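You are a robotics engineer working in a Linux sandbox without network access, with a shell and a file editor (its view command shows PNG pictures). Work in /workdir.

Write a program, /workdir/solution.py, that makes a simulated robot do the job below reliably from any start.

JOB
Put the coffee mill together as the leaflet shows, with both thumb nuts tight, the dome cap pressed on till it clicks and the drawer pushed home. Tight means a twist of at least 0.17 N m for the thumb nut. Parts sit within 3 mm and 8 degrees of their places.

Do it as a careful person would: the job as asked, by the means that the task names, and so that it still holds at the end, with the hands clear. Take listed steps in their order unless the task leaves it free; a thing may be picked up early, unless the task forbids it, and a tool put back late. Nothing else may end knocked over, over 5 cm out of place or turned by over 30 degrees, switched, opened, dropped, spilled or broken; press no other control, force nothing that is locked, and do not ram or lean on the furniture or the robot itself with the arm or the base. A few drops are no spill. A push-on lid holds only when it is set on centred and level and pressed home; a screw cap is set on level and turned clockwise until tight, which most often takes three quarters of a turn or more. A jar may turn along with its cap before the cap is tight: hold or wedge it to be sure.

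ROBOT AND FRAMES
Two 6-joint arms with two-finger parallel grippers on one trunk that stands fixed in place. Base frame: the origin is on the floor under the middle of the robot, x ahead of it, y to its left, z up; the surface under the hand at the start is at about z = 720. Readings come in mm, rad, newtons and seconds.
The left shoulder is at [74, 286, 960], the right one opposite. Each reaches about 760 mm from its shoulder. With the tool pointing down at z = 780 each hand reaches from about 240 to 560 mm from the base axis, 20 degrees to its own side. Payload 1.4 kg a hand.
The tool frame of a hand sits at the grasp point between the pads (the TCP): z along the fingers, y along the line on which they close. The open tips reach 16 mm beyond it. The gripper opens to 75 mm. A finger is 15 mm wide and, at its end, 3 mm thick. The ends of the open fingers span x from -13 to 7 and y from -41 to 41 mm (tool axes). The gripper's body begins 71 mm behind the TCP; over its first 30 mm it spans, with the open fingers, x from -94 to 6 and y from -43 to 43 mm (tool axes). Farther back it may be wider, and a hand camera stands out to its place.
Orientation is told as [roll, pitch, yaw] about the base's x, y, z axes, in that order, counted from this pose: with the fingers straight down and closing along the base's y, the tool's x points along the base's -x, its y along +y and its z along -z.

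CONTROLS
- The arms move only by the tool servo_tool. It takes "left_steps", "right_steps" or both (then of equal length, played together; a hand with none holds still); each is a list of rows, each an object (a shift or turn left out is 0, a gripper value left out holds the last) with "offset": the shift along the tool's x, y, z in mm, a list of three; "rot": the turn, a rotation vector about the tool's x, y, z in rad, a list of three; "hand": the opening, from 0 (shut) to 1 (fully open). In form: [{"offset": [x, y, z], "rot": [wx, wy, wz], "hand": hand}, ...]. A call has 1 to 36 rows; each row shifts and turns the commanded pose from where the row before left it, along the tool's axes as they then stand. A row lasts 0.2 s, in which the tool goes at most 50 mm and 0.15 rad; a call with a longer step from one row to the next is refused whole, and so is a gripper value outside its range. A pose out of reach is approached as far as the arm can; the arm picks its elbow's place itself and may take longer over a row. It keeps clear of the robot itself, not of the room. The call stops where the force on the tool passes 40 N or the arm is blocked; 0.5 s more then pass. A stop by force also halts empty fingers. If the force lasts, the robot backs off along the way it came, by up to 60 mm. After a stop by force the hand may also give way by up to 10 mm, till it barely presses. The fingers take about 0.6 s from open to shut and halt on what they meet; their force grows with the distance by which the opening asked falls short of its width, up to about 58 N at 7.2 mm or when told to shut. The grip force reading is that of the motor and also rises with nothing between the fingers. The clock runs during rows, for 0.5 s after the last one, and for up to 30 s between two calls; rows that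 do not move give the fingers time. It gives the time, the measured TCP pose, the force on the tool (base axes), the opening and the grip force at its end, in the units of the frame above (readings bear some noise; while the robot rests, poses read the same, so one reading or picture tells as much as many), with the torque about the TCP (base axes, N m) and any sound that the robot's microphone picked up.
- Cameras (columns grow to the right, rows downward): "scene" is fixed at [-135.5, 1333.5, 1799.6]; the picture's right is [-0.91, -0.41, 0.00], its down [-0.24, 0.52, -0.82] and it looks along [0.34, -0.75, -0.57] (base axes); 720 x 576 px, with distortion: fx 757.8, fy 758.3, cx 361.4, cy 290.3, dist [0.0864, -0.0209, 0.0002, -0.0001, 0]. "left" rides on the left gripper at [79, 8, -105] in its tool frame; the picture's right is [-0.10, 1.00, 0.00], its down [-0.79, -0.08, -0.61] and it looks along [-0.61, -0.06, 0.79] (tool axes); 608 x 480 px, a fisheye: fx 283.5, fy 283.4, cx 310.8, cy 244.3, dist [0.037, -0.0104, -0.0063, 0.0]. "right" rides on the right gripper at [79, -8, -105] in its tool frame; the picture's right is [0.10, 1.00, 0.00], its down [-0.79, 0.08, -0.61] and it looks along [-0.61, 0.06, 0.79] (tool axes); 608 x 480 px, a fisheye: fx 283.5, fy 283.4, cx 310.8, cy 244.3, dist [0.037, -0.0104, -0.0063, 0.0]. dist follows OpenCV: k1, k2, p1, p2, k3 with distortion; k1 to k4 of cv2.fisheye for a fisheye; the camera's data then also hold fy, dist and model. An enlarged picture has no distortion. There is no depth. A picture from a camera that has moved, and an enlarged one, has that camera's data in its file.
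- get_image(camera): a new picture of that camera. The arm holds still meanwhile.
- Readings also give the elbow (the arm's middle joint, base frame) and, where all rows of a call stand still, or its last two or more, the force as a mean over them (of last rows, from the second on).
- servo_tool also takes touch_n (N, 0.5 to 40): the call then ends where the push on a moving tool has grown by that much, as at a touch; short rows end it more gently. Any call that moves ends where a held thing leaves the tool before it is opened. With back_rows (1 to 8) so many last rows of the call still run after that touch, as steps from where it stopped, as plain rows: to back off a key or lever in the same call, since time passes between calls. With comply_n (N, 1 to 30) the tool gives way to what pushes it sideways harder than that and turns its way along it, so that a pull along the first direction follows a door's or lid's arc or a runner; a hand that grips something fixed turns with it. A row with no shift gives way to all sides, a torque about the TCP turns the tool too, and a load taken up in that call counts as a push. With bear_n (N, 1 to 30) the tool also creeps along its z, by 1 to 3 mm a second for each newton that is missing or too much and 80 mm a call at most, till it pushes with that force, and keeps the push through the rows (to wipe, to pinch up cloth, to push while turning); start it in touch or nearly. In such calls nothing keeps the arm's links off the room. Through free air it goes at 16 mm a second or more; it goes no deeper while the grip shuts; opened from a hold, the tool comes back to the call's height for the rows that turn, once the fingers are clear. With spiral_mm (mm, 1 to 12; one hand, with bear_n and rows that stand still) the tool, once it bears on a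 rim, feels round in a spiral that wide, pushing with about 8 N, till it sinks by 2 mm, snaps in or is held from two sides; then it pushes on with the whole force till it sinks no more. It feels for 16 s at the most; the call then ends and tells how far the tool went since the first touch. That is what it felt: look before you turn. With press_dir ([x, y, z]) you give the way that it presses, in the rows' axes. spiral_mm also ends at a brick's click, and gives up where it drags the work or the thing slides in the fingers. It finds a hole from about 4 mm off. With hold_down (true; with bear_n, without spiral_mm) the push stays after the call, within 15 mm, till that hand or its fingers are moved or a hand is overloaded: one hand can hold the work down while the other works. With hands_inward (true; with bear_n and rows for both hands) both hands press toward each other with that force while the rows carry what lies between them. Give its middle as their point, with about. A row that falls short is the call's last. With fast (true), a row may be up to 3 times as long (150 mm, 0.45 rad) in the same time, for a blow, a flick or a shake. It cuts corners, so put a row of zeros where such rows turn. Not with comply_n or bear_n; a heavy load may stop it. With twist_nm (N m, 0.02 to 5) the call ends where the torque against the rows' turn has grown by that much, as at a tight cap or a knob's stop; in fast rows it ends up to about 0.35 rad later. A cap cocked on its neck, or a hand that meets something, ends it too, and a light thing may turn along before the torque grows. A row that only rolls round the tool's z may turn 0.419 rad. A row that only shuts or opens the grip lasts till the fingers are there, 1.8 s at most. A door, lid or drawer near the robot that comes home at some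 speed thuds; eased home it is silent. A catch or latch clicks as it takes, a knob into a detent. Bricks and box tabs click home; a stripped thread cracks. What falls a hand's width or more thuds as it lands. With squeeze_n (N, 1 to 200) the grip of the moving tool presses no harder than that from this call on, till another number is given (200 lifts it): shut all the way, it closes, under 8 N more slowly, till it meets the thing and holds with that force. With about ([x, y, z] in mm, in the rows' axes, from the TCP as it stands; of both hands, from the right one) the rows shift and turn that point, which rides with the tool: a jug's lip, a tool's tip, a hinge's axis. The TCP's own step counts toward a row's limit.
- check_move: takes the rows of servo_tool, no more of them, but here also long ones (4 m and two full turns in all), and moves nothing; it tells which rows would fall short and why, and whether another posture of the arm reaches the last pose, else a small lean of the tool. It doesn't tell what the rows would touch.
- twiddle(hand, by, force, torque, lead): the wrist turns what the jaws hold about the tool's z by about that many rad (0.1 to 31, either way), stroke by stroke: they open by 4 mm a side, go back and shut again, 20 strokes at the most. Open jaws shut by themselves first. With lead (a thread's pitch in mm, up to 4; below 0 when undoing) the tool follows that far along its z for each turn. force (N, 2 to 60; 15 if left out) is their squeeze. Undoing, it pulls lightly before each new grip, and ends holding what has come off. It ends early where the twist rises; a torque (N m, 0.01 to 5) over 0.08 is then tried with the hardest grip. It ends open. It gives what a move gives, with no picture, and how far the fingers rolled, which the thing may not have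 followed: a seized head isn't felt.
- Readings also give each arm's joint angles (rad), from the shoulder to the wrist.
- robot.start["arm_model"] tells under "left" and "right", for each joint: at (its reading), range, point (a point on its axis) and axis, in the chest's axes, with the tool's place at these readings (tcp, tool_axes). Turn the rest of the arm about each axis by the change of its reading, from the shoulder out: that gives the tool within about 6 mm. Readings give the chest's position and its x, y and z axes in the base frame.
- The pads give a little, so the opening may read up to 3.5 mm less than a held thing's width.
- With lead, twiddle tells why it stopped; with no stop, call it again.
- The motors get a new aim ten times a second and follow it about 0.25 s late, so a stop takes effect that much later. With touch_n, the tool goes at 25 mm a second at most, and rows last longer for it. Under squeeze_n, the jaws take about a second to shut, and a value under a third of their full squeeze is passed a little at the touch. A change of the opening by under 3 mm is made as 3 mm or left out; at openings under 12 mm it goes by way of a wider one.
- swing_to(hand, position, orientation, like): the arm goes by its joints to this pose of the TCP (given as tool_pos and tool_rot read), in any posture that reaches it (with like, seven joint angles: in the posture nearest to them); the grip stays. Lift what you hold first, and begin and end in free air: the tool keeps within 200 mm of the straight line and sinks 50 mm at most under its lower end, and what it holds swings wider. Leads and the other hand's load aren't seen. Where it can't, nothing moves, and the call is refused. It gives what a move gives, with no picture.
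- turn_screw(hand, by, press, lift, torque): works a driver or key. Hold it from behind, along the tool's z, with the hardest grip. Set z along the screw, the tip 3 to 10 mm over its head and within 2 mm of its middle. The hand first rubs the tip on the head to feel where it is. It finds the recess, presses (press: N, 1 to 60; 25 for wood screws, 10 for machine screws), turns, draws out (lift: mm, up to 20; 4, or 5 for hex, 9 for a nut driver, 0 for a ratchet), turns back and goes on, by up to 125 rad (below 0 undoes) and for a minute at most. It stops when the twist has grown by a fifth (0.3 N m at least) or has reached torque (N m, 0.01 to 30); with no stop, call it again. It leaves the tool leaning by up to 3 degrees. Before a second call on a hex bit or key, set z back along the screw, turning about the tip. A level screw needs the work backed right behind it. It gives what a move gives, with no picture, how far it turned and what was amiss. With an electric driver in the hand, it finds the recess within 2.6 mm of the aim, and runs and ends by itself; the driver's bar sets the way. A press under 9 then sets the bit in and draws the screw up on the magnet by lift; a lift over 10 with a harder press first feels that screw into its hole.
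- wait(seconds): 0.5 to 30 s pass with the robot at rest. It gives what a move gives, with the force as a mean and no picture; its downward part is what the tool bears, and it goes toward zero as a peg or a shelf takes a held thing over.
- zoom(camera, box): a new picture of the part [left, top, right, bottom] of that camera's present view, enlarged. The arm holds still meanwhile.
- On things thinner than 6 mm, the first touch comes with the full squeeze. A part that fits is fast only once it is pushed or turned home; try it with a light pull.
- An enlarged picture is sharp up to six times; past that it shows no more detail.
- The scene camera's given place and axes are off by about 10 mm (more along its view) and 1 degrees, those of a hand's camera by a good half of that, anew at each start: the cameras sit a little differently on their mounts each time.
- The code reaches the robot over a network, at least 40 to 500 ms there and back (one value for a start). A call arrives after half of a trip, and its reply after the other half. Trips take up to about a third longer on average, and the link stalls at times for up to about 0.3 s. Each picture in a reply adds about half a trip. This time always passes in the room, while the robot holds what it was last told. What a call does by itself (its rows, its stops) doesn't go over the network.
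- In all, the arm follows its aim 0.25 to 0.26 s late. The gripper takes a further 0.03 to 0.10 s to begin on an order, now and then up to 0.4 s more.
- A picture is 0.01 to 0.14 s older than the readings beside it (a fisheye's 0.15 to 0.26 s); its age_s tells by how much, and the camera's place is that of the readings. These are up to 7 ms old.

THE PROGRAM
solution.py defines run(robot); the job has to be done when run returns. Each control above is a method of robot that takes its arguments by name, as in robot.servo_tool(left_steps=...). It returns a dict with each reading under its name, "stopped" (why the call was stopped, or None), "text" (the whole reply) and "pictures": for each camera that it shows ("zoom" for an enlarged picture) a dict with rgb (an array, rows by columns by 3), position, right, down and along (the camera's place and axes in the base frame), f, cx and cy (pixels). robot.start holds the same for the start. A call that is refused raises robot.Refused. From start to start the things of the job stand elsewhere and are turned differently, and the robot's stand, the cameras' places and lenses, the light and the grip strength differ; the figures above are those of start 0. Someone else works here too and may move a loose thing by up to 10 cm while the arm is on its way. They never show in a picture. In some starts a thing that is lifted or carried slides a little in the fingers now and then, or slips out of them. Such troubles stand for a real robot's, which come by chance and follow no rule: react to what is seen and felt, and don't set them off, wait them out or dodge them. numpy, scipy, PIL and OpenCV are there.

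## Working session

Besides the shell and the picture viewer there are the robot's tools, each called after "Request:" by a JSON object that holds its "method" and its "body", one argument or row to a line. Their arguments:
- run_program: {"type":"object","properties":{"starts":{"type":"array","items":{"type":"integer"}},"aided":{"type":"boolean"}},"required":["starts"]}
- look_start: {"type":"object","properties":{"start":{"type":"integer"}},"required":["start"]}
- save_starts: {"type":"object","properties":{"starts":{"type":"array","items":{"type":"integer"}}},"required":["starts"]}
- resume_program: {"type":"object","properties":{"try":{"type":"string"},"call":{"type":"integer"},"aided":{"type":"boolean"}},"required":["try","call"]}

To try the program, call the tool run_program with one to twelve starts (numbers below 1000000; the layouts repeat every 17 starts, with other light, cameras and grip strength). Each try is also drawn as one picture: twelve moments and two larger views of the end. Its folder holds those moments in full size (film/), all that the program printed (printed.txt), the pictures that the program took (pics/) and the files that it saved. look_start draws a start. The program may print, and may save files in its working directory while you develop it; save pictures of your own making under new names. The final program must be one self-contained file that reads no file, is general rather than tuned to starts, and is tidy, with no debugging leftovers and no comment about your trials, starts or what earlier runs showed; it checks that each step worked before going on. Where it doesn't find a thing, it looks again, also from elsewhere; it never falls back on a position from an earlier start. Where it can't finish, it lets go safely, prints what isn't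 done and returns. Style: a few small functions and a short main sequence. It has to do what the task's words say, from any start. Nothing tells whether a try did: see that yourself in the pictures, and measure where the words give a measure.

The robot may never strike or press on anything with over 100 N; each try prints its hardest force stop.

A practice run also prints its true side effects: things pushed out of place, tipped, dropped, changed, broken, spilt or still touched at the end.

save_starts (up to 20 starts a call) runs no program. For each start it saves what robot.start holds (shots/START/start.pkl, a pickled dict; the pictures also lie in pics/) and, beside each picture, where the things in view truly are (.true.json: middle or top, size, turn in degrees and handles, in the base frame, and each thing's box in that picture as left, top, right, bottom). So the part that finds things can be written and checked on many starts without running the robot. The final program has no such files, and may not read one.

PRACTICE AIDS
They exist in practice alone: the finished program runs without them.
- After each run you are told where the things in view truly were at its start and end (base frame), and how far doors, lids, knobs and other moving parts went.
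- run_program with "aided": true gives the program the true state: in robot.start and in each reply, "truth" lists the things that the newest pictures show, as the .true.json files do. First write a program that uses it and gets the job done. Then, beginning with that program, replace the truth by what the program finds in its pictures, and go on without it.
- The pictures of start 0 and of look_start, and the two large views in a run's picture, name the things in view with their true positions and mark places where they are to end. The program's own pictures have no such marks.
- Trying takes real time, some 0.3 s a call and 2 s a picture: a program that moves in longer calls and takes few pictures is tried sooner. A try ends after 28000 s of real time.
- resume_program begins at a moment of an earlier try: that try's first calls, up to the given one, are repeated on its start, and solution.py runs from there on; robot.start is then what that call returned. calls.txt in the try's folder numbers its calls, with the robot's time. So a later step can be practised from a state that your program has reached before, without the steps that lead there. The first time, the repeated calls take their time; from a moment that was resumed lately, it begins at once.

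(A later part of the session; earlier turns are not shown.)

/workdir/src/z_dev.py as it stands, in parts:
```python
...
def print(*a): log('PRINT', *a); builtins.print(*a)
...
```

Request:
{"method": "run_program", "body": {
  "starts": [55,57,86,64,52,51,53,54,38,34,43,47],
  "aided": true
}}

```text
start 55: the program ran to its end; ended at 1923 s after 1151 calls; force stops 0; side effects: cm wheel is still touched; picture: runs/038_start55/film.png
truly, at the start (base frame, mm): brass bush middle [396.0, -42.0, 737.0], turned -170.0 degrees; ring burr middle [598.0, -329.0, 746.0], turned 125.0 degrees; burr spindle middle [407.0, -252.0, 777.0], turned -62.0 degrees; bean hopper middle [465.0, 148.0, 758.0], turned -90.0 degrees; notched collar middle [414.0, -446.0, 724.0], turned -27.0 degrees; mill crank middle [371.0, -186.0, 744.0], turned 26.0 degrees; grounds drawer middle [367.0, 333.0, 750.0], turned -75.0 degrees; thumb nut middle [340.0, -271.0, 727.0], turned 33.0 degrees; thumb nut middle [536.0, -147.0, 739.0], turned -152.0 degrees; dome cap middle [472.0, -267.0, 740.0], turned -90.0 degrees; coffee mill case middle [535.0, -15.0, 777.0], turned -90.0 degrees; mill board middle [500.0, -15.0, 726.0], turned -90.0 degrees
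truly, at the end (base frame, mm): ring burr middle [535.0, -15.0, 802.0], turned -180.0 degrees; burr spindle middle [535.0, -15.0, 843.0], turned -83.0 degrees; bean hopper middle [536.0, -14.0, 832.0], turned -90.0 degrees; notched collar middle [526.0, -127.0, 846.0], turned -61.0 degrees; mill crank middle [369.0, -186.0, 744.0], turned 26.0 degrees; grounds drawer middle [366.0, 333.0, 750.0], turned -75.0 degrees; thumb nut middle [340.0, -271.0, 727.0], turned 33.0 degrees; thumb nut middle [536.0, -147.0, 739.0], turned -152.0 degrees; dome cap middle [472.0, -267.0, 740.0], turned -90.0 degrees; coffee mill case middle [535.0, -15.0, 777.0], turned -90.0 degrees; mill board middle [500.0, -15.0, 726.0], turned -90.0 degrees; coffee mill leaflet middle [758.0, 210.0, 853.0], turned -81.0 degrees; teal gym shorts middle [609.0, -524.0, 754.0], its own corners (two of the hem, then the upper outer ends) [[563.0, -514.0, 721.0], [572.0, -643.0, 721.0], [676.0, -643.0, 725.0], [702.0, -494.0, 722.0]], the middle of its top edge [629.0, -600.0, 721.0], 18% lying open

start 57: the program ran to its end; ended at 1914 s after 1090 calls; force stops 0; side effects: cm cap is still touched; picture: runs/038_start57/film.png
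truly, at the start (base frame, mm): brass bush middle [337.0, 61.0, 725.0], turned 132.0 degrees; ring burr middle [569.0, -314.0, 746.0], turned 98.0 degrees; burr spindle middle [491.0, -73.0, 777.0], turned 116.0 degrees; bean hopper middle [465.0, 198.0, 758.0], turned -90.0 degrees; notched collar middle [314.0, -256.0, 724.0], turned 124.0 degrees; mill crank middle [498.0, -242.0, 747.0], turned -15.0 degrees; grounds drawer middle [476.0, 403.0, 752.0], turned -170.0 degrees; thumb nut middle [326.0, -188.0, 727.0], turned -69.0 degrees; thumb nut middle [518.0, -150.0, 739.0], turned -16.0 degrees; dome cap middle [574.0, -155.0, 740.0], turned -107.0 degrees; coffee mill case middle [535.0, 35.0, 777.0], turned -90.0 degrees; mill board middle [500.0, 35.0, 726.0], turned -90.0 degrees; teal gym shorts middle [609.0, -474.0, 754.0], its own corners (two of the hem, then the upper outer ends) [[563.0, -464.0, 721.0], [572.0, -593.0, 721.0], [676.0, -593.0, 725.0], [702.0, -444.0, 722.0]], the middle of its top edge [629.0, -550.0, 721.0], 18% lying open
truly, at the end (base frame, mm): ring burr middle [535.0, 35.0, 802.0], turned 90.0 degrees; burr spindle middle [536.0, 36.0, 843.0], turned 84.0 degrees; bean hopper middle [536.0, 36.0, 832.0], turned -90.0 degrees; notched collar middle [314.0, -256.0, 724.0], turned 124.0 degrees; mill crank middle [498.0, -242.0, 747.0], turned -15.0 degrees; grounds drawer middle [476.0, 405.0, 751.0], turned -171.0 degrees; thumb nut middle [326.0, -188.0, 727.0], turned -69.0 degrees; thumb nut middle [518.0, -150.0, 739.0], turned -16.0 degrees; dome cap middle [473.0, -2.0, 883.0], turned -147.0 degrees; coffee mill case middle [535.0, 35.0, 777.0], turned -90.0 degrees; mill board middle [500.0, 35.0, 726.0], turned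 -90.0 degrees; coffee mill leaflet middle [777.0, 211.0, 853.0], turned -80.0 degrees

start 86: the program ran to its end; ended at 1901 s after 1444 calls; force stops 1, the hardest at 40 N; side effects: cm cap is still touched; picture: runs/038_start86/film.png
truly, at the start (base frame, mm): brass bush middle [407.0, 49.0, 737.0], turned 86.0 degrees; ring burr middle [533.0, -280.0, 746.0], turned 29.0 degrees; burr spindle middle [352.0, -196.0, 765.0], turned 103.0 degrees; bean hopper middle [465.0, 198.0, 758.0], turned -90.0 degrees; notched collar middle [338.0, -281.0, 724.0], turned 56.0 degrees; mill crank middle [381.0, -101.0, 747.0], turned -29.0 degrees; grounds drawer middle [490.0, 433.0, 749.0], turned 53.0 degrees; thumb nut middle [560.0, -72.0, 739.0], turned 101.0 degrees; thumb nut middle [523.0, -117.0, 739.0], turned 30.0 degrees; dome cap middle [395.0, -211.0, 740.0], turned -56.0 degrees; coffee mill case middle [535.0, 35.0, 777.0], turned -90.0 degrees; mill board middle [500.0, 35.0, 726.0], turned -90.0 degrees
truly, at the end (base frame, mm): ring burr middle [535.0, 35.0, 802.0], turned 90.0 degrees; burr spindle middle [536.0, 34.0, 843.0], turned 90.0 degrees; bean hopper middle [536.0, 34.0, 832.0], turned -90.0 degrees; notched collar middle [338.0, -281.0, 724.0], turned 56.0 degrees; mill crank middle [381.0, -101.0, 747.0], turned -29.0 degrees; grounds drawer middle [490.0, 434.0, 749.0], turned 54.0 degrees; thumb nut middle [560.0, -72.0, 739.0], turned 101.0 degrees; thumb nut middle [523.0, -117.0, 739.0], turned 30.0 degrees; dome cap middle [517.0, 46.0, 895.0], turned -35.0 degrees; coffee mill case middle [535.0, 35.0, 777.0], turned -90.0 degrees; mill board middle [500.0, 35.0, 726.0], turned -90.0 degrees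; coffee mill leaflet middle [769.0, 245.0, 853.0], turned -90.0 degrees; teal gym shorts middle [609.0, -474.0, 754.0], its own corners (two of the hem, then the upper outer ends) [[563.0, -464.0, 721.0], [572.0, -593.0, 721.0], [676.0, -593.0, 725.0], [702.0, -444.0, 722.0]], the middle of its top edge [629.0, -550.0, 721.0], 18% lying open

start 64: the program ran to its end; ended at 1915 s after 1587 calls; force stops 1, the hardest at 40 N; side effects: cm nut1 is still touched; picture: runs/038_start64/film.png
truly, at the start (base frame, mm): brass bush middle [403.0, -95.0, 737.0], turned 25.0 degrees; ring burr middle [609.0, -296.0, 746.0], turned -146.0 degrees; burr spindle middle [566.0, -206.0, 777.0], turned -173.0 degrees; bean hopper middle [465.0, 148.0, 758.0], turned -90.0 degrees; notched collar middle [275.0, -319.0, 724.0], turned 130.0 degrees; mill crank middle [372.0, -219.0, 737.0], turned -102.0 degrees; grounds drawer middle [427.0, 347.0, 753.0], turned 107.0 degrees; thumb nut middle [524.0, -285.0, 739.0], turned 172.0 degrees; dome cap middle [478.0, -207.0, 740.0], turned 97.0 degrees; coffee mill case middle [535.0, -15.0, 777.0], turned -90.0 degrees; mill board middle [500.0, -15.0, 726.0], turned -90.0 degrees; teal gym shorts middle [609.0, -524.0, 754.0], its own corners (two of the hem, then the upper outer ends) [[563.0, -514.0, 721.0], [572.0, -643.0, 721.0], [676.0, -643.0, 725.0], [702.0, -494.0, 722.0]], the middle of its top edge [629.0, -600.0, 721.0], 18% lying open
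truly, at the end (base frame, mm): brass bush middle [403.0, -95.0, 737.0], turned 25.0 degrees; ring burr middle [609.0, -296.0, 746.0], turned -146.0 degrees; burr spindle middle [566.0, -206.0, 777.0], turned -173.0 degrees; bean hopper middle [465.0, 148.0, 758.0], turned -90.0 degrees; notched collar middle [275.0, -319.0, 724.0], turned 130.0 degrees; mill crank middle [373.0, -220.0, 738.0], turned -102.0 degrees; grounds drawer middle [426.0, 349.0, 753.0], turned 106.0 degrees; thumb nut middle [524.0, -139.0, 739.0], turned 87.0 degrees; thumb nut middle [449.0, 16.0, 819.0], turned -157.0 degrees; dome cap middle [478.0, -207.0, 740.0], turned 97.0 degrees; coffee mill case middle [533.0, -14.0, 777.0], turned -90.0 degrees; mill board middle [500.0, -15.0, 726.0], turned -90.0 degrees; coffee mill leaflet middle [755.0, 265.0, 853.0], turned -96.0 degrees

start 52: the program ran to its end; ended at 1966 s after 1277 calls; force stops 1, the hardest at 40 N; side effects: cm wheel is still touched; picture: runs/038_start52/film.png
truly, at the start (base frame, mm): brass bush middle [407.0, 49.0, 737.0], turned 86.0 degrees; ring burr middle [533.0, -280.0, 746.0], turned 29.0 degrees; burr spindle middle [352.0, -196.0, 765.0], turned 103.0 degrees; bean hopper middle [465.0, 198.0, 758.0], turned -90.0 degrees; notched collar middle [338.0, -281.0, 724.0], turned 56.0 degrees; mill crank middle [381.0, -101.0, 747.0], turned -29.0 degrees; grounds drawer middle [490.0, 433.0, 749.0], turned 53.0 degrees; thumb nut middle [560.0, -72.0, 739.0], turned 101.0 degrees; thumb nut middle [523.0, -117.0, 739.0], turned 30.0 degrees; dome cap middle [395.0, -211.0, 740.0], turned -56.0 degrees; coffee mill case middle [535.0, 35.0, 777.0], turned -90.0 degrees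; mill board middle [500.0, 35.0, 726.0], turned -90.0 degrees
truly, at the end (base frame, mm): ring burr middle [536.0, 35.0, 802.0], turned 90.0 degrees; burr spindle middle [535.0, 34.0, 843.0], turned 108.0 degrees; bean hopper middle [535.0, 34.0, 832.0], turned -90.0 degrees; notched collar middle [533.0, 33.0, 904.0], turned -29.0 degrees; mill crank middle [382.0, -101.0, 747.0], turned -29.0 degrees; grounds drawer middle [490.0, 435.0, 749.0], turned 54.0 degrees; thumb nut middle [560.0, -72.0, 739.0], turned 101.0 degrees; thumb nut middle [523.0, -117.0, 739.0], turned 30.0 degrees; dome cap middle [395.0, -211.0, 740.0], turned -56.0 degrees; coffee mill case middle [536.0, 35.0, 777.0], turned -90.0 degrees; mill board middle [500.0, 35.0, 726.0], turned -90.0 degrees; coffee mill leaflet middle [769.0, 245.0, 853.0], turned -90.0 degrees

start 51: the program ran to its end; ended at 1947 s after 1157 calls; force stops 0; side effects: cm wheel is still touched; picture: runs/038_start51/film.png
truly, at the start (base frame, mm): brass bush middle [350.0, -19.0, 725.0], turned 41.0 degrees; ring burr middle [621.0, -308.0, 743.0], turned -40.0 degrees; burr spindle middle [305.0, -208.0, 737.0], turned -100.0 degrees; bean hopper middle [421.0, 147.0, 758.0], turned -101.0 degrees; notched collar middle [422.0, -378.0, 732.0], turned -152.0 degrees; mill crank middle [316.0, -240.0, 735.0], turned -77.0 degrees; grounds drawer middle [402.0, 364.0, 751.0], turned 22.0 degrees; thumb nut middle [543.0, -114.0, 739.0], turned -180.0 degrees; thumb nut middle [517.0, -252.0, 739.0], turned 61.0 degrees; dome cap middle [572.0, -164.0, 740.0], turned -60.0 degrees; coffee mill case middle [535.0, -15.0, 777.0], turned -90.0 degrees; mill board middle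 [500.0, -15.0, 726.0], turned -90.0 degrees
truly, at the end (base frame, mm): ring burr middle [535.0, -16.0, 802.0], turned 0.0 degrees; burr spindle middle [534.0, -16.0, 843.0], turned 19.0 degrees; bean hopper middle [534.0, -16.0, 832.0], turned -90.0 degrees; notched collar middle [532.0, -19.0, 904.0], turned -61.0 degrees; mill crank middle [316.0, -240.0, 735.0], turned -77.0 degrees; grounds drawer middle [402.0, 366.0, 751.0], turned 21.0 degrees; thumb nut middle [435.0, -268.0, 739.0], turned -147.0 degrees; thumb nut middle [517.0, -252.0, 739.0], turned 61.0 degrees; dome cap middle [572.0, -164.0, 740.0], turned -60.0 degrees; coffee mill case middle [535.0, -15.0, 777.0], turned -90.0 degrees; mill board middle [500.0, -15.0, 726.0], turned -90.0 degrees; coffee mill leaflet middle [768.0, 207.0, 853.0], turned -96.0 degrees
Trying again: the burr is not where it was.
Trying again: the spindle has slipped.

start 53: the program ran to its end; ended at 1918 s after 1359 calls; force stops 0; side effects: cm cap is still touched; picture: runs/038_start53/film.png
truly, at the start (base frame, mm): brass bush middle [434.0, -24.0, 737.0], turned -85.0 degrees; ring burr middle [475.0, -334.0, 742.0], turned -175.0 degrees; burr spindle middle [531.0, -160.0, 777.0], turned -127.0 degrees; bean hopper middle [465.0, 198.0, 758.0], turned -90.0 degrees; notched collar middle [388.0, -323.0, 733.0], turned 50.0 degrees; mill crank middle [439.0, -195.0, 747.0], turned 64.0 degrees; grounds drawer middle [513.0, 393.0, 754.0], turned 160.0 degrees; thumb nut middle [379.0, -173.0, 729.0], turned 170.0 degrees; thumb nut middle [545.0, -99.0, 739.0], turned 42.0 degrees; dome cap middle [547.0, -214.0, 740.0], turned -117.0 degrees; coffee mill case middle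 [535.0, 35.0, 777.0], turned -90.0 degrees; mill board middle [500.0, 35.0, 726.0], turned -90.0 degrees; teal gym shorts middle [609.0, -474.0, 754.0], its own corners (two of the hem, then the upper outer ends) [[563.0, -464.0, 721.0], [572.0, -593.0, 721.0], [676.0, -593.0, 725.0], [702.0, -444.0, 722.0]], the middle of its top edge [629.0, -550.0, 721.0], 18% lying open
truly, at the end (base frame, mm): ring burr middle [535.0, 34.0, 802.0], turned -90.0 degrees; burr spindle middle [536.0, 35.0, 843.0], turned 176.0 degrees; bean hopper middle [536.0, 36.0, 832.0], turned -90.0 degrees; notched collar middle [388.0, -323.0, 733.0], turned 50.0 degrees; mill crank middle [439.0, -195.0, 747.0], turned 64.0 degrees; grounds drawer middle [513.0, 395.0, 753.0], turned 160.0 degrees; thumb nut middle [379.0, -173.0, 729.0], turned 170.0 degrees; thumb nut middle [545.0, -99.0, 739.0], turned 42.0 degrees; dome cap middle [495.0, 8.0, 866.0], turned -167.0 degrees; coffee mill case middle [535.0, 35.0, 777.0], turned -90.0 degrees; mill board middle [500.0, 35.0, 726.0], turned -90.0 degrees; coffee mill leaflet middle [765.0, 204.0, 853.0], turned -100.0 degrees

start 54: the program ran to its end; ended at 1900 s after 1223 calls; force stops 0; side effects: cm nut0 is still touched; picture: runs/038_start54/film.png
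truly, at the start (base frame, mm): brass bush middle [441.0, -89.0, 737.0], turned -54.0 degrees; ring burr middle [570.0, -383.0, 742.0], turned -18.0 degrees; burr spindle middle [550.0, -149.0, 777.0], turned -99.0 degrees; bean hopper middle [515.0, 148.0, 758.0], turned -90.0 degrees; notched collar middle [460.0, -446.0, 724.0], turned -7.0 degrees; mill crank middle [422.0, -237.0, 732.0], turned -87.0 degrees; grounds drawer middle [467.0, 376.0, 749.0], turned 155.0 degrees; thumb nut middle [500.0, -271.0, 739.0], turned 4.0 degrees; thumb nut middle [386.0, -191.0, 727.0], turned -59.0 degrees; dome cap middle [479.0, -198.0, 740.0], turned 102.0 degrees; coffee mill case middle [585.0, -15.0, 777.0], turned -90.0 degrees; mill board middle [550.0, -15.0, 726.0], turned -90.0 degrees
truly, at the end (base frame, mm): brass bush middle [441.0, -89.0, 737.0], turned -54.0 degrees; ring burr middle [570.0, -385.0, 742.0], turned -15.0 degrees; burr spindle middle [550.0, -149.0, 777.0], turned -99.0 degrees; bean hopper middle [515.0, 148.0, 758.0], turned -90.0 degrees; notched collar middle [460.0, -446.0, 724.0], turned -7.0 degrees; mill crank middle [422.0, -237.0, 732.0], turned -88.0 degrees; grounds drawer middle [466.0, 378.0, 749.0], turned 156.0 degrees; thumb nut middle [527.0, 31.0, 841.0], turned 10.0 degrees; thumb nut middle [386.0, -191.0, 727.0], turned -59.0 degrees; dome cap middle [479.0, -198.0, 740.0], turned 102.0 degrees; coffee mill case middle [582.0, -17.0, 777.0], turned -88.0 degrees; mill board middle [550.0, -15.0, 726.0], turned -90.0 degrees; coffee mill leaflet middle [850.0, 213.0, 853.0], turned -87.0 degrees

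start 38: the program ran to its end; ended at 1904 s after 1353 calls; force stops 0; side effects: cm wheel is still touched; picture: runs/038_start38/film.png
truly, at the start (base frame, mm): brass bush middle [396.0, -42.0, 737.0], turned -170.0 degrees; ring burr middle [598.0, -329.0, 746.0], turned 125.0 degrees; burr spindle middle [407.0, -252.0, 777.0], turned -62.0 degrees; bean hopper middle [465.0, 148.0, 758.0], turned -90.0 degrees; notched collar middle [414.0, -446.0, 724.0], turned -27.0 degrees; mill crank middle [371.0, -186.0, 744.0], turned 26.0 degrees; grounds drawer middle [367.0, 333.0, 750.0], turned -75.0 degrees; thumb nut middle [340.0, -271.0, 727.0], turned 33.0 degrees; thumb nut middle [536.0, -147.0, 739.0], turned -152.0 degrees; dome cap middle [472.0, -267.0, 740.0], turned -90.0 degrees; coffee mill case middle [535.0, -15.0, 777.0], turned -90.0 degrees; mill board middle [500.0, -15.0, 726.0], turned -90.0 degrees
truly, at the end (base frame, mm): ring burr middle [535.0, -15.0, 802.0], turned -180.0 degrees; burr spindle middle [535.0, -15.0, 843.0], turned -70.0 degrees; bean hopper middle [534.0, -15.0, 832.0], turned -90.0 degrees; notched collar middle [494.0, -68.0, 871.0], turned -60.0 degrees; mill crank middle [367.0, -186.0, 744.0], turned 27.0 degrees; grounds drawer middle [365.0, 333.0, 750.0], turned -76.0 degrees; thumb nut middle [340.0, -271.0, 727.0], turned 33.0 degrees; thumb nut middle [536.0, -147.0, 739.0], turned -152.0 degrees; dome cap middle [472.0, -267.0, 740.0], turned -90.0 degrees; coffee mill case middle [535.0, -15.0, 777.0], turned -90.0 degrees; mill board middle [500.0, -15.0, 726.0], turned -90.0 degrees; coffee mill leaflet middle [758.0, 210.0, 853.0], turned -81.0 degrees
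Trying again: the hopper is not where it was.

start 34: the program ran to its end; ended at 1938 s after 1597 calls; force stops 0; side effects: cm case is still touched; cm nut1 is still touched; picture: runs/038_start34/film.png
truly, at the start (base frame, mm): brass bush middle [350.0, -19.0, 725.0], turned 41.0 degrees; ring burr middle [621.0, -308.0, 743.0], turned -40.0 degrees; burr spindle middle [305.0, -208.0, 737.0], turned -100.0 degrees; bean hopper middle [421.0, 147.0, 758.0], turned -101.0 degrees; notched collar middle [422.0, -378.0, 732.0], turned -152.0 degrees; mill crank middle [316.0, -240.0, 735.0], turned -77.0 degrees; grounds drawer middle [402.0, 364.0, 751.0], turned 22.0 degrees; thumb nut middle [543.0, -114.0, 739.0], turned -180.0 degrees; thumb nut middle [517.0, -252.0, 739.0], turned 61.0 degrees; dome cap middle [572.0, -164.0, 740.0], turned -60.0 degrees; coffee mill case middle [535.0, -15.0, 777.0], turned -90.0 degrees; mill board middle [500.0, -15.0, 726.0], turned -90.0 degrees; teal gym shorts middle [609.0, -524.0, 754.0], its own corners (two of the hem, then the upper outer ends) [[563.0, -514.0, 721.0], [572.0, -643.0, 721.0], [676.0, -643.0, 725.0], [702.0, -494.0, 722.0]], the middle of its top edge [629.0, -600.0, 721.0], 18% lying open
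truly, at the end (base frame, mm): brass bush middle [350.0, -19.0, 725.0], turned 41.0 degrees; ring burr middle [627.0, -307.0, 742.0], turned -39.0 degrees; burr spindle middle [305.0, -208.0, 737.0], turned -100.0 degrees; bean hopper middle [422.0, 148.0, 758.0], turned -101.0 degrees; notched collar middle [423.0, -380.0, 731.0], turned -153.0 degrees; mill crank middle [316.0, -240.0, 735.0], turned -77.0 degrees; grounds drawer middle [403.0, 368.0, 751.0], turned 20.0 degrees; thumb nut middle [360.0, -135.0, 727.0], turned 23.0 degrees; thumb nut middle [582.0, -63.0, 825.0], turned -9.0 degrees; dome cap middle [573.0, -163.0, 740.0], turned -59.0 degrees; coffee mill case middle [536.0, -15.0, 777.0], turned -91.0 degrees; mill board middle [501.0, -14.0, 726.0], turned -90.0 degrees; coffee mill leaflet middle [768.0, 207.0, 853.0], turned -96.0 degrees

start 43: the program ran to its end; ended at 1902 s after 1672 calls; force stops 0; side effects: cm nut1 is still touched; picture: runs/038_start43/film.png
truly, at the start (base frame, mm): brass bush middle [329.0, 23.0, 725.0], turned 71.0 degrees; ring burr middle [555.0, -381.0, 743.0], turned 12.0 degrees; burr spindle middle [472.0, -166.0, 777.0], turned -127.0 degrees; bean hopper middle [465.0, 148.0, 758.0], turned -90.0 degrees; notched collar middle [322.0, -435.0, 724.0], turned 46.0 degrees; mill crank middle [364.0, -248.0, 735.0], turned -93.0 degrees; grounds drawer middle [421.0, 371.0, 750.0], turned -140.0 degrees; thumb nut middle [419.0, -243.0, 739.0], turned 159.0 degrees; thumb nut middle [544.0, -176.0, 739.0], turned 89.0 degrees; dome cap middle [472.0, -267.0, 740.0], turned -90.0 degrees; coffee mill case middle [535.0, -15.0, 777.0], turned -90.0 degrees; mill board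 middle [500.0, -15.0, 726.0], turned -90.0 degrees
truly, at the end (base frame, mm): brass bush middle [329.0, 23.0, 725.0], turned 71.0 degrees; ring burr middle [555.0, -383.0, 742.0], turned 9.0 degrees; burr spindle middle [472.0, -166.0, 777.0], turned -127.0 degrees; bean hopper middle [465.0, 148.0, 758.0], turned -90.0 degrees; notched collar middle [322.0, -435.0, 724.0], turned 46.0 degrees; mill crank middle [364.0, -248.0, 735.0], turned -93.0 degrees; grounds drawer middle [421.0, 372.0, 750.0], turned -141.0 degrees; thumb nut middle [419.0, -243.0, 739.0], turned 159.0 degrees; thumb nut middle [575.0, -92.0, 835.0], turned 51.0 degrees; dome cap middle [472.0, -267.0, 740.0], turned -90.0 degrees; coffee mill case middle [533.0, -17.0, 777.0], turned -92.0 degrees; mill board middle [500.0, -15.0, 726.0], turned -90.0 degrees; coffee mill leaflet middle [769.0, 289.0, 853.0], turned -98.0 degrees; teal gym shorts middle [609.0, -524.0, 754.0], its own corners (two of the hem, then the upper outer ends) [[563.0, -514.0, 721.0], [572.0, -643.0, 721.0], [676.0, -643.0, 725.0], [702.0, -494.0, 722.0]], the middle of its top edge [629.0, -600.0, 721.0], 18% lying open

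start 47: the program ran to its end; ended at 1939 s after 1359 calls; force stops 0; side effects: cm nut0 is still touched; picture: runs/038_start47/film.png
truly, at the start (base frame, mm): brass bush middle [403.0, -95.0, 737.0], turned 25.0 degrees; ring burr middle [609.0, -296.0, 746.0], turned -146.0 degrees; burr spindle middle [566.0, -206.0, 777.0], turned -173.0 degrees; bean hopper middle [465.0, 148.0, 758.0], turned -90.0 degrees; notched collar middle [275.0, -319.0, 724.0], turned 130.0 degrees; mill crank middle [372.0, -219.0, 737.0], turned -102.0 degrees; grounds drawer middle [427.0, 347.0, 753.0], turned 107.0 degrees; thumb nut middle [524.0, -139.0, 739.0], turned 87.0 degrees; thumb nut middle [524.0, -285.0, 739.0], turned 172.0 degrees; dome cap middle [478.0, -207.0, 740.0], turned 97.0 degrees; coffee mill case middle [535.0, -15.0, 777.0], turned -90.0 degrees; mill board middle [500.0, -15.0, 726.0], turned -90.0 degrees
truly, at the end (base frame, mm): brass bush middle [403.0, -95.0, 737.0], turned 25.0 degrees; ring burr middle [609.0, -296.0, 746.0], turned -146.0 degrees; burr spindle middle [566.0, -206.0, 777.0], turned -173.0 degrees; bean hopper middle [465.0, 148.0, 758.0], turned -90.0 degrees; notched collar middle [275.0, -319.0, 724.0], turned 130.0 degrees; mill crank middle [373.0, -220.0, 738.0], turned -102.0 degrees; grounds drawer middle [426.0, 350.0, 752.0], turned 105.0 degrees; thumb nut middle [540.0, -161.0, 758.0], turned 6.0 degrees; thumb nut middle [524.0, -285.0, 739.0], turned 172.0 degrees; dome cap middle [478.0, -207.0, 740.0], turned 97.0 degrees; coffee mill case middle [533.0, -18.0, 777.0], turned -92.0 degrees; mill board middle [500.0, -15.0, 726.0], turned -90.0 degrees; teal gym shorts middle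 [609.0, -524.0, 754.0], its own corners (two of the hem, then the upper outer ends) [[563.0, -514.0, 721.0], [572.0, -643.0, 721.0], [676.0, -643.0, 725.0], [702.0, -494.0, 722.0]], the middle of its top edge [629.0, -600.0, 721.0], 18% lying open
Trying again: the hand was stopped on its way.
Trying again: the hand met something.
```

```bash
cd /workdir && cat > tools/exp.py <<'E'
import sys,collections,re
tot=collections.defaultdict(lambda:[0,0,0.])
for p in sys.argv[1:]:
    c=collections.defaultdict(lambda:[0,0]); name=None
    for l in open(p):
        if l.startswith('EXP') and 'noline' not in l:
            w=l.split(); name=w[1]; c[w[2]][0]+=int(w[3]); c[w[2]][1]+=1
            t=tot[name,w[2]]; t[0]+=int(w[3]); t[1]+=1; t[2]+=float(w[7]) if len(w)>7 and w[4]=='round' else 0
    print(p.split('/')[1],name,' '.join(f'{k}:{v[0]}/{v[1]}' for k,v in sorted(c.items())))
for k,v in sorted(tot.items()): print(k,f'{v[0]}/{v[1]} = {v[0]/v[1]:.2f}  t/round {v[2]/v[1]:.1f}  t/success {v[2]/max(v[0],.5):.1f}')
E
python tools/exp.py runs/038_*/log.txt; grep -h STRETCH runs/038_start{86,64,52,55}/log.txt | grep -e STOP -e swing -e ' 0.2 ' -e ' 0.12 ' -e 0.35 | cut -c1-120
```

```text
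038_start34 nut direct:9/26 drag:3/4 peck:2/4 r.3_4:2/5 r1_4:2/5 r1_7:0/4 r2_4:4/5
038_start38 collar direct:0/14 drag:0/5 peck:2/6 r.3_4:1/6 r1_4:1/6 r1_7:0/6 r2_4:0/6
038_start43 nut direct:15/33 drag:1/6 peck:2/5 r.3_4:0/5 r1_4:3/6 r1_7:3/6 r2_4:3/5
038_start47 nut direct:14/35 drag:2/4 peck:4/4 r.3_4:3/4 r1_4:4/5 r1_7:4/4 r2_4:3/4
038_start51 collar direct:8/24 drag:0/5 peck:1/5 r.3_4:0/6 r1_4:2/6 r1_7:3/6 r2_4:3/6
038_start52 collar direct:0/24 drag:0/8 peck:2/9 r.3_4:1/9 r1_4:5/9 r1_7:2/9 r2_4:6/9
038_start53 cap direct:0/5 drag:1/1 peck:1/2 r.3_4:0/1 r1_4:0/1 r1_7:1/1 r2_4:1/2
038_start54 nut direct:1/32 drag:2/9 peck:4/10 r.3_4:1/10 r1_4:4/10 r1_7:5/10 r2_4:4/10
038_start55 collar direct:2/7 drag:0/1 peck:2/2 r.3_4:0/2 r1_4:1/2 r1_7:0/1 r2_4:1/1
038_start57 cap direct:1/4 drag:0/1 peck:0/1 r.3_4:0/1 r1_4:0/1 r1_7:1/1 r2_4:2/2
038_start64 nut direct:22/34 drag:2/3 peck:2/3 r.3_4:1/3 r1_4:1/3 r1_7:2/3 r2_4:1/3
038_start86 cap direct:0/10 drag:1/4 peck:2/3 r.3_4:1/3 r1_4:0/4 r1_7:1/4 r2_4:0/4
('cap', 'direct') 1/19 = 0.05  t/round 0.0  t/success 0.0
('cap', 'drag') 2/6 = 0.33  t/round 18.5  t/success 55.4
('cap', 'peck') 3/6 = 0.50  t/round 20.0  t/success 40.0
('cap', 'r.3_4') 1/5 = 0.20  t/round 19.4  t/success 97.1
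('cap', 'r1_4') 0/6 = 0.00  t/round 21.6  t/success 259.2
('cap', 'r1_7') 3/6 = 0.50  t/round 15.4  t/success 30.8
('cap', 'r2_4') 3/8 = 0.38  t/round 20.3  t/success 54.1
('collar', 'direct') 10/69 = 0.14  t/round 0.0  t/success 0.0
('collar', 'drag') 0/19 = 0.00  t/round 20.4  t/success 776.6
('collar', 'peck') 7/22 = 0.32  t/round 17.9  t/success 56.3
('collar', 'r.3_4') 2/23 = 0.09  t/round 20.6  t/success 237.0
('collar', 'r1_4') 9/23 = 0.39  t/round 17.9  t/success 45.6
('collar', 'r1_7') 5/22 = 0.23  t/round 18.5  t/success 81.6
('collar', 'r2_4') 10/22 = 0.45  t/round 12.9  t/success 28.3
('nut', 'direct') 61/160 = 0.38  t/round 0.0  t/success 0.0
('nut', 'drag') 10/26 = 0.38  t/round 15.1  t/success 39.3
('nut', 'peck') 14/26 = 0.54  t/round 14.5  t/success 26.9
('nut', 'r.3_4') 7/27 = 0.26  t/round 19.1  t/success 73.6
('nut', 'r1_4') 14/29 = 0.48  t/round 14.2  t/success 29.3
('nut', 'r1_7') 14/27 = 0.52  t/round 14.5  t/success 27.9
('nut', 'r2_4') 15/27 = 0.56  t/round 10.3  t/success 18.5
STRETCH right 0.35 now 0.37 [7, 7, 8, 7, 10, 8, 10]
STRETCH right 0.27 now 0.31 [10, 32, 'STOP']
STRETCH swing [-3.1 -1.2 -8.2] None
STRETCH left 0.35 now 0.38 [8, 6, 4, 4, 4, 5, 7]
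STRETCH left 0.2 now 0.28 [2, 3, 3, 10, 5, 7, 7]
STRETCH left 0.12 now 0.19 [7, 6, 4, 7, 1, 5, 7]
STRETCH swing [ 0.7 -0.1 -2.7] None
STRETCH right 0.35 now 0.39 [5, 6, 4, 11, 4, 5, 9]
STRETCH right 0.2 now 0.21 [7, 0, 7, 10, 9, 6, 8]
STRETCH right 0.12 now 0.11 [6, 6, 5, 8, 5, 9, 6]
STRETCH swing [-2.1 -0.7 -8.8] None
STRETCH left 0.35 now 0.36 [11, 8, 5, 7, 9, 5, 10]
STRETCH left 0.2 now 0.23 [8, 20, 'STOP']
STRETCH swing [-2.3  0.1 -6.8] None
STRETCH right 0.35 now 0.35 [9, 9, 9, 10, 9, 2, 10]
STRETCH right 0.27 now 0.31 [8, 'STOP']
STRETCH swing [ -5.6  -1.4 -15.2] None
STRETCH left 0.35 now 0.36 [4, 11, 12, 4, 8, 4, 9]
STRETCH left 0.2 now 0.22 [4, 2, 8, 8, 8, 8, 4]
STRETCH left 0.12 now 0.15 [2, 6, 3, 6, 2, 7, 3]
STRETCH swing [ 0.9  0.8 -2.2] None
STRETCH right 0.35 now 0.32 [4, 5, 5, 12, 3, 4, 4]
STRETCH right 0.2 now 0.17 [1, 5, 6, 7, 5, 5, 1]
STRETCH right 0.12 now 0.11 [4, 2, 2, 6, 1, 9, 1]
STRETCH swing [ 0.2 -0.3  0.9] None
STRETCH left 0.35 now 0.33 [10, 2, 4, 4, 11, 6, 7]
STRETCH left 0.2 now 0.25 [9, 5, 9, 4, 3, 5, 5]
STRETCH left 0.12 now 0.13 [6, 4, 1, 2, 2, 7, 5]
STRETCH swing [ 0.8  0.2 -2.6] None
```

```bash
cd /workdir
grep -v -e creep -e '^|' -e ' dq ' runs/037_start57/log.txt | awk '/CHECKPOINT 5nut/{f=1} f' | awk '/CHECKPOINT nut_in/{f=1} f' | grep -e light -e firm -e stroke -e PRINT -e ' nut ' -e '#' | cut -c1-110 | awk '{print}' | head -c 9000
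```

```text
stroke left tilt 23.99 45.0 -45.0
 d274 nut 0.82 at [-56.1  53.4  13.2] lean 0 yaw -31 moved [-0.6 -1.8 -0.7 -0.7  0.2 -1.6]
 d276 nut 0.84 at [-56.5  53.4  13. ] lean 0 yaw -31 moved [-0.4  0.  -0.2  0.1 -0.2 -1.2]
   light gap 23.4 off [ 1.8  0.9  1.4  0.1 -0.6  0.5] M 0.1 grip 34.0
   light gap 23.4 off [ 0.8  1.6  0.6  0.3 -0.   0.6] M 0.09 grip 32.3
   light gap 23.4 off [ 0.6  1.4  0.6  0.5 -0.2  0.7] M 0.14 grip 32.8
   light gap 23.4 off [ 0.4  0.8 -0.5  0.6 -0.2  0.5] M 0.08 grip 32.3
   light gap 23.4 off [ 0.4  1.  -0.2  0.8 -0.1  0.7] M 0.12 grip 32.7
   light gap 23.4 off [ 0.9  1.7 -0.9  0.6 -0.2  0.7] M 0.07 grip 32.1
 d278 nut 0.84 at [-56.6  53.3  11.5] lean 0 yaw -30 moved [-0.1 -0.1  0.2 -0.  -0.2 -0.5]
   light gap 23.4 off [-0.3  0.1 -1.2  0.9  0.1  0.7] M 0.08 grip 32.8
   light gap 23.1 off [ 0.5  1.2 -1.2  0.7 -0.3  0.8] M 0.09 grip 26.2
   light gap 22.4 off [ 1.   1.  -1.5  0.6 -0.1  0.6] M 0.06 grip 24.4
   light gap 22.4 off [ 1.4  1.6 -1.3  0.7 -0.4  0.5] M 0.1 grip 20.8
   light gap 22.4 off [ 0.6  1.7 -0.5  0.9 -0.1  0.9] M 0.1 grip 21.3
   light gap 22.4 off [ 0.2  0.8 -2.1  0.9 -0.3  0.7] M 0.08 grip 22.7
 d280 nut 0.84 at [-56.6  53.3  10. ] lean 0 yaw -31 moved [ 0.  -0.   0.2  0.   0.  -1.5]
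   light gap 22.4 off [ 0.4  1.2 -1.1  0.9 -0.4  0.9] M 0.09 grip 22.2
   light gap 22.4 off [-0.3  0.1 -0.6  0.8 -0.4  0.5] M 0.05 grip 22.3
   light gap 22.4 off [-0.2  0.3 -0.8  1.1 -0.3  0.4] M 0.12 grip 22.4
   light gap 22.4 off [-0.2  1.3 -0.7  0.8 -0.3  0.6] M 0.05 grip 21.2
   light gap 22.4 off [ 1.   2.4 -0.3  1.  -0.1  0.8] M 0.12 grip 21.4
   light gap 22.4 off [ 0.2  1.4 -1.1  1.   0.1  0.7] M 0.08 grip 22.6
 d282 nut 0.83 at [-56.5  53.3   8.4] lean 0 yaw -31 moved [ 0.1  0.   0.1 -0.  -0.  -0.7]
   light gap 22.4 off [-0.5  1.8 -2.3  1.1 -0.3  0.6] M 0.1 grip 21.5
   light gap 22.4 off [-0.8  1.4 -1.2  1.2 -0.2  0.9] M 0.1 grip 22.3
   light gap 22.4 off [ 1.1  1.4 -0.4  0.8 -0.4  1.1] M 0.04 grip 22.7
   light gap 22.4 off [ 0.2  1.3 -0.1  1.2 -0.2  1. ] M 0.02 grip 21.9
   light gap 22.4 off [ 1.1  2.1 -0.7  1.  -0.2  0.6] M 0.11 grip 22.2
   light gap 22.4 off [ 0.5  0.9  0.1  0.7 -0.2  2.1] M 0.31 grip 22.8
 d284 nut 0.83 at [-56.6  53.3   6.9] lean 0 yaw -31 moved [-0.2 -0.   0.3  0.  -0.  -1. ]
   firm gap 22.4 off [ 0.3  0.5 -0.2  0.2 -0.1  3.2] M 0.36 grip 57.4
   firm gap 22.0 off [ 0.6  1.2 -1.1  0.2 -0.2  3.9] M 0.48 grip 52.4
 d286 nut 0.82 at [-56.4  53.3   7.2] lean 0 yaw -31 moved [ 0.2 -0.   0.3 -0.1  0.4 -1. ]
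PRINT Trying again: the nut is not down.
stroke left tilt 23.99 15.0 -75.01
 d288 nut 0.81 at [-56.5  54.3   6.7] lean 0 yaw -31 moved [-0.1  1.  -0.5 -0.4 -0.5 -1. ]
 d290 nut 0.79 at [-56.6  54.4   6.2] lean 0 yaw -30 moved [-0.1  0.1 -0.5 -0.2 -0.1 -0.7]
   firm gap 22.4 off [ 3.6 -1.1 -0.6 -0.8 -0.5  4.1] M 0.62 grip 51.1
   firm gap 23.4 off [ 2.  -0.9 -0.5  0.1 -0.3  2.3] M 0.22 grip 58.2
   firm gap 23.8 off [ 1.4 -1.1 -0.5  0.1 -0.4  2.8] M 0.28 grip 57.7
 d292 nut 0.81 at [-56.5  54.4   6.5] lean 0 yaw -29 moved [ 0.1 -0.   0.5  0.2 -0.1  0.7]
PRINT CRASH RuntimeError: dev cutoff
```

```bash
cd /workdir && for s in 69 66; do echo == $s; grep -v -e creep -e '^|' -e ' dq ' runs/037_start$s/log.txt | grep -B9 -A9 'PRINT Trying again: the nut is not where' | cut -c1-150; done; echo == 52;  grep -v -e creep -e '^|' -e ' dq ' runs/037_start52/log.txt | grep -B9 -A5 -e 'PRINT Trying again: the case is' -e 'PRINT Trying again: the hand does not get' -e 'collar lies oth'| cut -c1-150
```

```text
== 69
   light gap 22.5 off [ 1.5  1.6  0.3  1.1 -0.6  0.8] M 0.08 grip 22.2
   light gap 22.5 off [ 1.1  0.6  0.2  0.8 -0.7  1.2] M 0.11 grip 21.9
 d209 mill 0.71 [ 6.  -0.8 -0.7  0.1  0.3  1.1]
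 d210 nut 0.82 at [-58.3  54.8   6.1] lean 0 yaw -32 moved [ 0.2  0.4 -0.1 -0.1 -0.2 -1.1]
   firm gap 22.2 off [0.2 1.6 1.5 0.1 0.2 4.4] M 0.78 grip 57.2
   firm gap 23.4 off [ 0.3 -0.6  0.6  0.7 -0.2  1.2] M 0.17 grip 56.9
   firm gap 23.7 off [ 1.5 -0.5  0.3  0.2  0.   2.4] M 0.29 grip 57.8
 d211 mill 0.73 [ 6.9 -0.7 -1.2 -0.   0.3  1. ]
 d212 nut 0.83 at [-58.6  54.7   7. ] lean 0 yaw -32 moved [-0.3 -0.2  1.1 -0.  -0.  -0.8]
PRINT Trying again: the nut is not where it was.
stroke left tilt 23.99 15.0 -75.01
 d213 mill 0.69 [ 6.4 -1.  -1.4  0.4 -0.8  1.2]
 d214 nut 0.82 at [-57.4  54.5   7.4] lean 0 yaw -31 moved [ 0.9 -0.3  1.3 -0.6  1.   0. ]
 d215 mill 0.68 [ 6.1 -0.6 -0.9  0.4  0.2  1.1]
 d216 nut 0.84 at [-58.   54.4   5.8] lean 0 yaw -31 moved [-0.6 -0.1 -1.6  0.1 -1.  -0.5]
   firm gap 23.7 off [ 1.4 -0.7 -0.3 -0.1 -0.4  2.2] M 0.41 grip 57.4
   firm gap 23.4 off [ 2.1 -0.3 -2.5 -0.6 -0.2  3.8] M 0.56 grip 58.1
 d217 mill 0.69 [ 6.7 -0.5 -0.5  0.5  0.   1.1]
 d218 nut 0.81 at [-57.2  54.5   5.6] lean 1 yaw -31 moved [ 0.8  0.1 -0.  -0.3  0.   0.2]
== 66
   firm gap 22.0 off [-1.1  1.  -0.2  1.1 -0.1  1.3] M 0.06 grip 49.9
 d131 mill 0.75 [ 2.8 -0.1 -0.6  0.6 -0.3  0.1]
 d132 nut 0.86 at [ 54.1 -54.5   3.9] lean 1 yaw -33 moved [-0.1  0.5  0.2 -0.3 -0.2 -2. ]
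   firm gap 23.5 off [ 0.4  3.1  0.8  0.8 -0.8  1.7] M 0.25 grip 56.2
 d133 mill 0.72 [ 4.  -0.   0.2  1.  -0.1  0.2]
 d134 nut 0.93 at [ 53.4 -55.    4.1] lean 1 yaw -32 moved [-0.6 -0.5  0.2 -0.7 -0.1 -1.7]
CHECKPOINT 5nut 706 pics 144 t 1097.4 cpu 99.04
PLAN nut right cost 2.59 G [-6.4 -1.7 18.2] tilt 41.99 w 25 place None
 d135 nut 0.55 at [ -28.4 -247.   -54.1] lean 18 yaw 2 moved [ 5.9  0.4 15.1 -0.1 17.8  0. ]
PRINT Trying again: the nut is not where it was.
 d136 scan right [ -77.7 -256.7  125.9] t 1113.4 cpu 102.26
 d137 spot [ -11. -444.] r 39 -> None  cpu 104.12
 d138 spot [  -1.8 -152.9] r 18 -> nut  cpu 106.09
 d139 spot [  68. -400.] r 15 -> None  cpu 109.4
PLAN nut right cost 2.59 G [-1.7 -6.4 18.2] tilt 41.99 w 25 place None
 d140 nut 0.90 at [  -9.3 -152.2  -72.1] lean 0 yaw -0 moved [-2.   1.8 -1.3  0.2 -0.2 -0.9]
 d141 nut 0.93 at [  -9.8 -152.6  -72. ] lean 1 yaw 1 moved [-0.5 -0.4  0.1  0.4  0.   0. ]
   off [ 0.8  0.8 -0.1 -0.2  0.1  0.2]
   gap 23.5
== 52
 d183 mill 0.68 [20.6  8.7  3.5  0.8 -0.5  0.7]
 d184 nut 0.71 at [ 51.6 -54.9   3. ] lean 1 yaw -14 moved [-2.7 -0.3 -4.6 -0.3  0.8  0.8]
 d185 mill 0.75 [17.8  7.5  1.4  0.7 -0.2  0.8]
 d186 nut 0.87 at [ 54.  -54.1   7.7] lean 1 yaw -15 moved [ 2.5  0.7  4.7  0.3 -0.7 -0.2]
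   #794 right servo_tool F[3.1 1.1 0.2] M[-0.01, 0.09, 0.01] gap 19.4 :: stopped in row 10 (right hand): the held thing left the tool; the commanded p
   light gap 19.4 off [ -4.2   1.1 -15.5  -0.9   3.7   0.6] M 0.01 grip 0.1
     PROBE off [ 4.4  6.5 -6.2  0.5  0.8  0.7] gap 19.4 F [6.2 3.8 1. ] M [-0.03, 0.16, 0.0]
   OFF TRACK right [15.5  8.2 44.5  3.9 -7.1  0.8] [ 72.6 -55.3  46.7]
 d188 mill 0.35 [39.8  6.4  2.9  0.2 -0.3 -3.1]
PRINT Trying again: the case is not where it was.
 d189 mill 0.76 [ 3.9  0.4  0.9 -0.7 -0.5  0.5]
stroke right tilt 47.99 85.01 35.0
 d190 mill 0.73 [ 7.6  4.1  0.6  1.1 -0.2  1. ]
 d191 nut 0.89 at [ 54.1 -54.8   7.9] lean 1 yaw -15 moved [ 0.1 -0.7  0.1 -0.9 -0.2 -0.5]
 d192 mill 0.75 [ 8.3  3.4 -0.7  0.3 -0.3  0.9]
--
   firm gap 22.8 off [ 0.6  0.1 -1.7  0.8  0.   0.8] M -0.02 grip 52.9
   firm gap 23.3 off [ 1.8 -0.  -0.8  0.4 -0.4  1.5] M 0.11 grip 55.8
   firm gap 23.0 off [ 0.2  0.3 -1.2  0.7  0.   0.6] M 0.05 grip 54.8
   firm gap 23.5 off [ 0.5  1.  -2.   0.3  0.1  1.8] M 0.22 grip 57.1
 d355 mill 0.73 [ 6.5  0.9  0.   0.2 -0.2  0.9]
 d356 nut 0.83 at [-57.1  55.    6. ] lean 1 yaw -134 moved [ 0.4 -0.1  0.3 -0.4 -0.2  1.6]
CHECKPOINT 6nut 1653 pics 365 t 2379.8 cpu 209.42
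PLAN collar left cost 5.2 G [-2.8  4.9 20.3] tilt 35.99 w 33 place None
 d357 collar 0.86 at [-209.6 -315.1  -74.1] lean 1 yaw -4 moved [-2.6  0.4  9.2  4.3 17.2  0.4]
PRINT Trying again: the collar lies otherwise than it seemed.
PLAN collar right cost 1.43 G [-0.  -5.7 10.8] tilt 35.99 w 33 place None
 d358 collar 0.84 at [-217.9 -315.   -79.2] lean 1 yaw -4 moved [-8.2  0.  -5.1  1.8  0.7 -0.1]
 d359 collar 0.82 at [-218.5 -314.3  -82. ] lean 1 yaw -4 moved [-0.7  0.7 -2.8 -0.1  0.   0.2]
   off [ 1.6  0.1  6.4  1.   0.1 -0.6]
 d360 collar 0.80 at [-218.8 -314.4  -83.3] lean 1 yaw -4 moved [-0.3 -0.1 -1.3 -0.2  0.1  0.1]
   off [ 1.6  0.1  6.1  0.3 -0.4 -0.1]
 d361 collar 0.80 at [-219.1 -314.5  -83.7] lean 1 yaw -4 moved [-0.2 -0.1 -0.4 -0.   0.1  0. ]
   off [ 1.6  0.1  6.1 -0.  -0.3  0.2]
PRINT Trying again: the hand does not get round the collar.
PLAN collar right cost 4.85 G [-2.8 -4.9 18.3] tilt 35.99 w 33 place None
 d362 collar 0.85 at [-218.1 -314.4  -78.1] lean 0 yaw -4 moved [ 0.9  0.1  5.3  0.2  0.1 -0.3]
 d363 collar 0.86 at [-219.1 -314.9  -78.1] lean 0 yaw -4 moved [-1.1 -0.4  0.1 -0.1  0.1 -0.1]
   off [ 1.8  0.4  0.9 -0.  -0.2  0.4]
   gap 32.9
```

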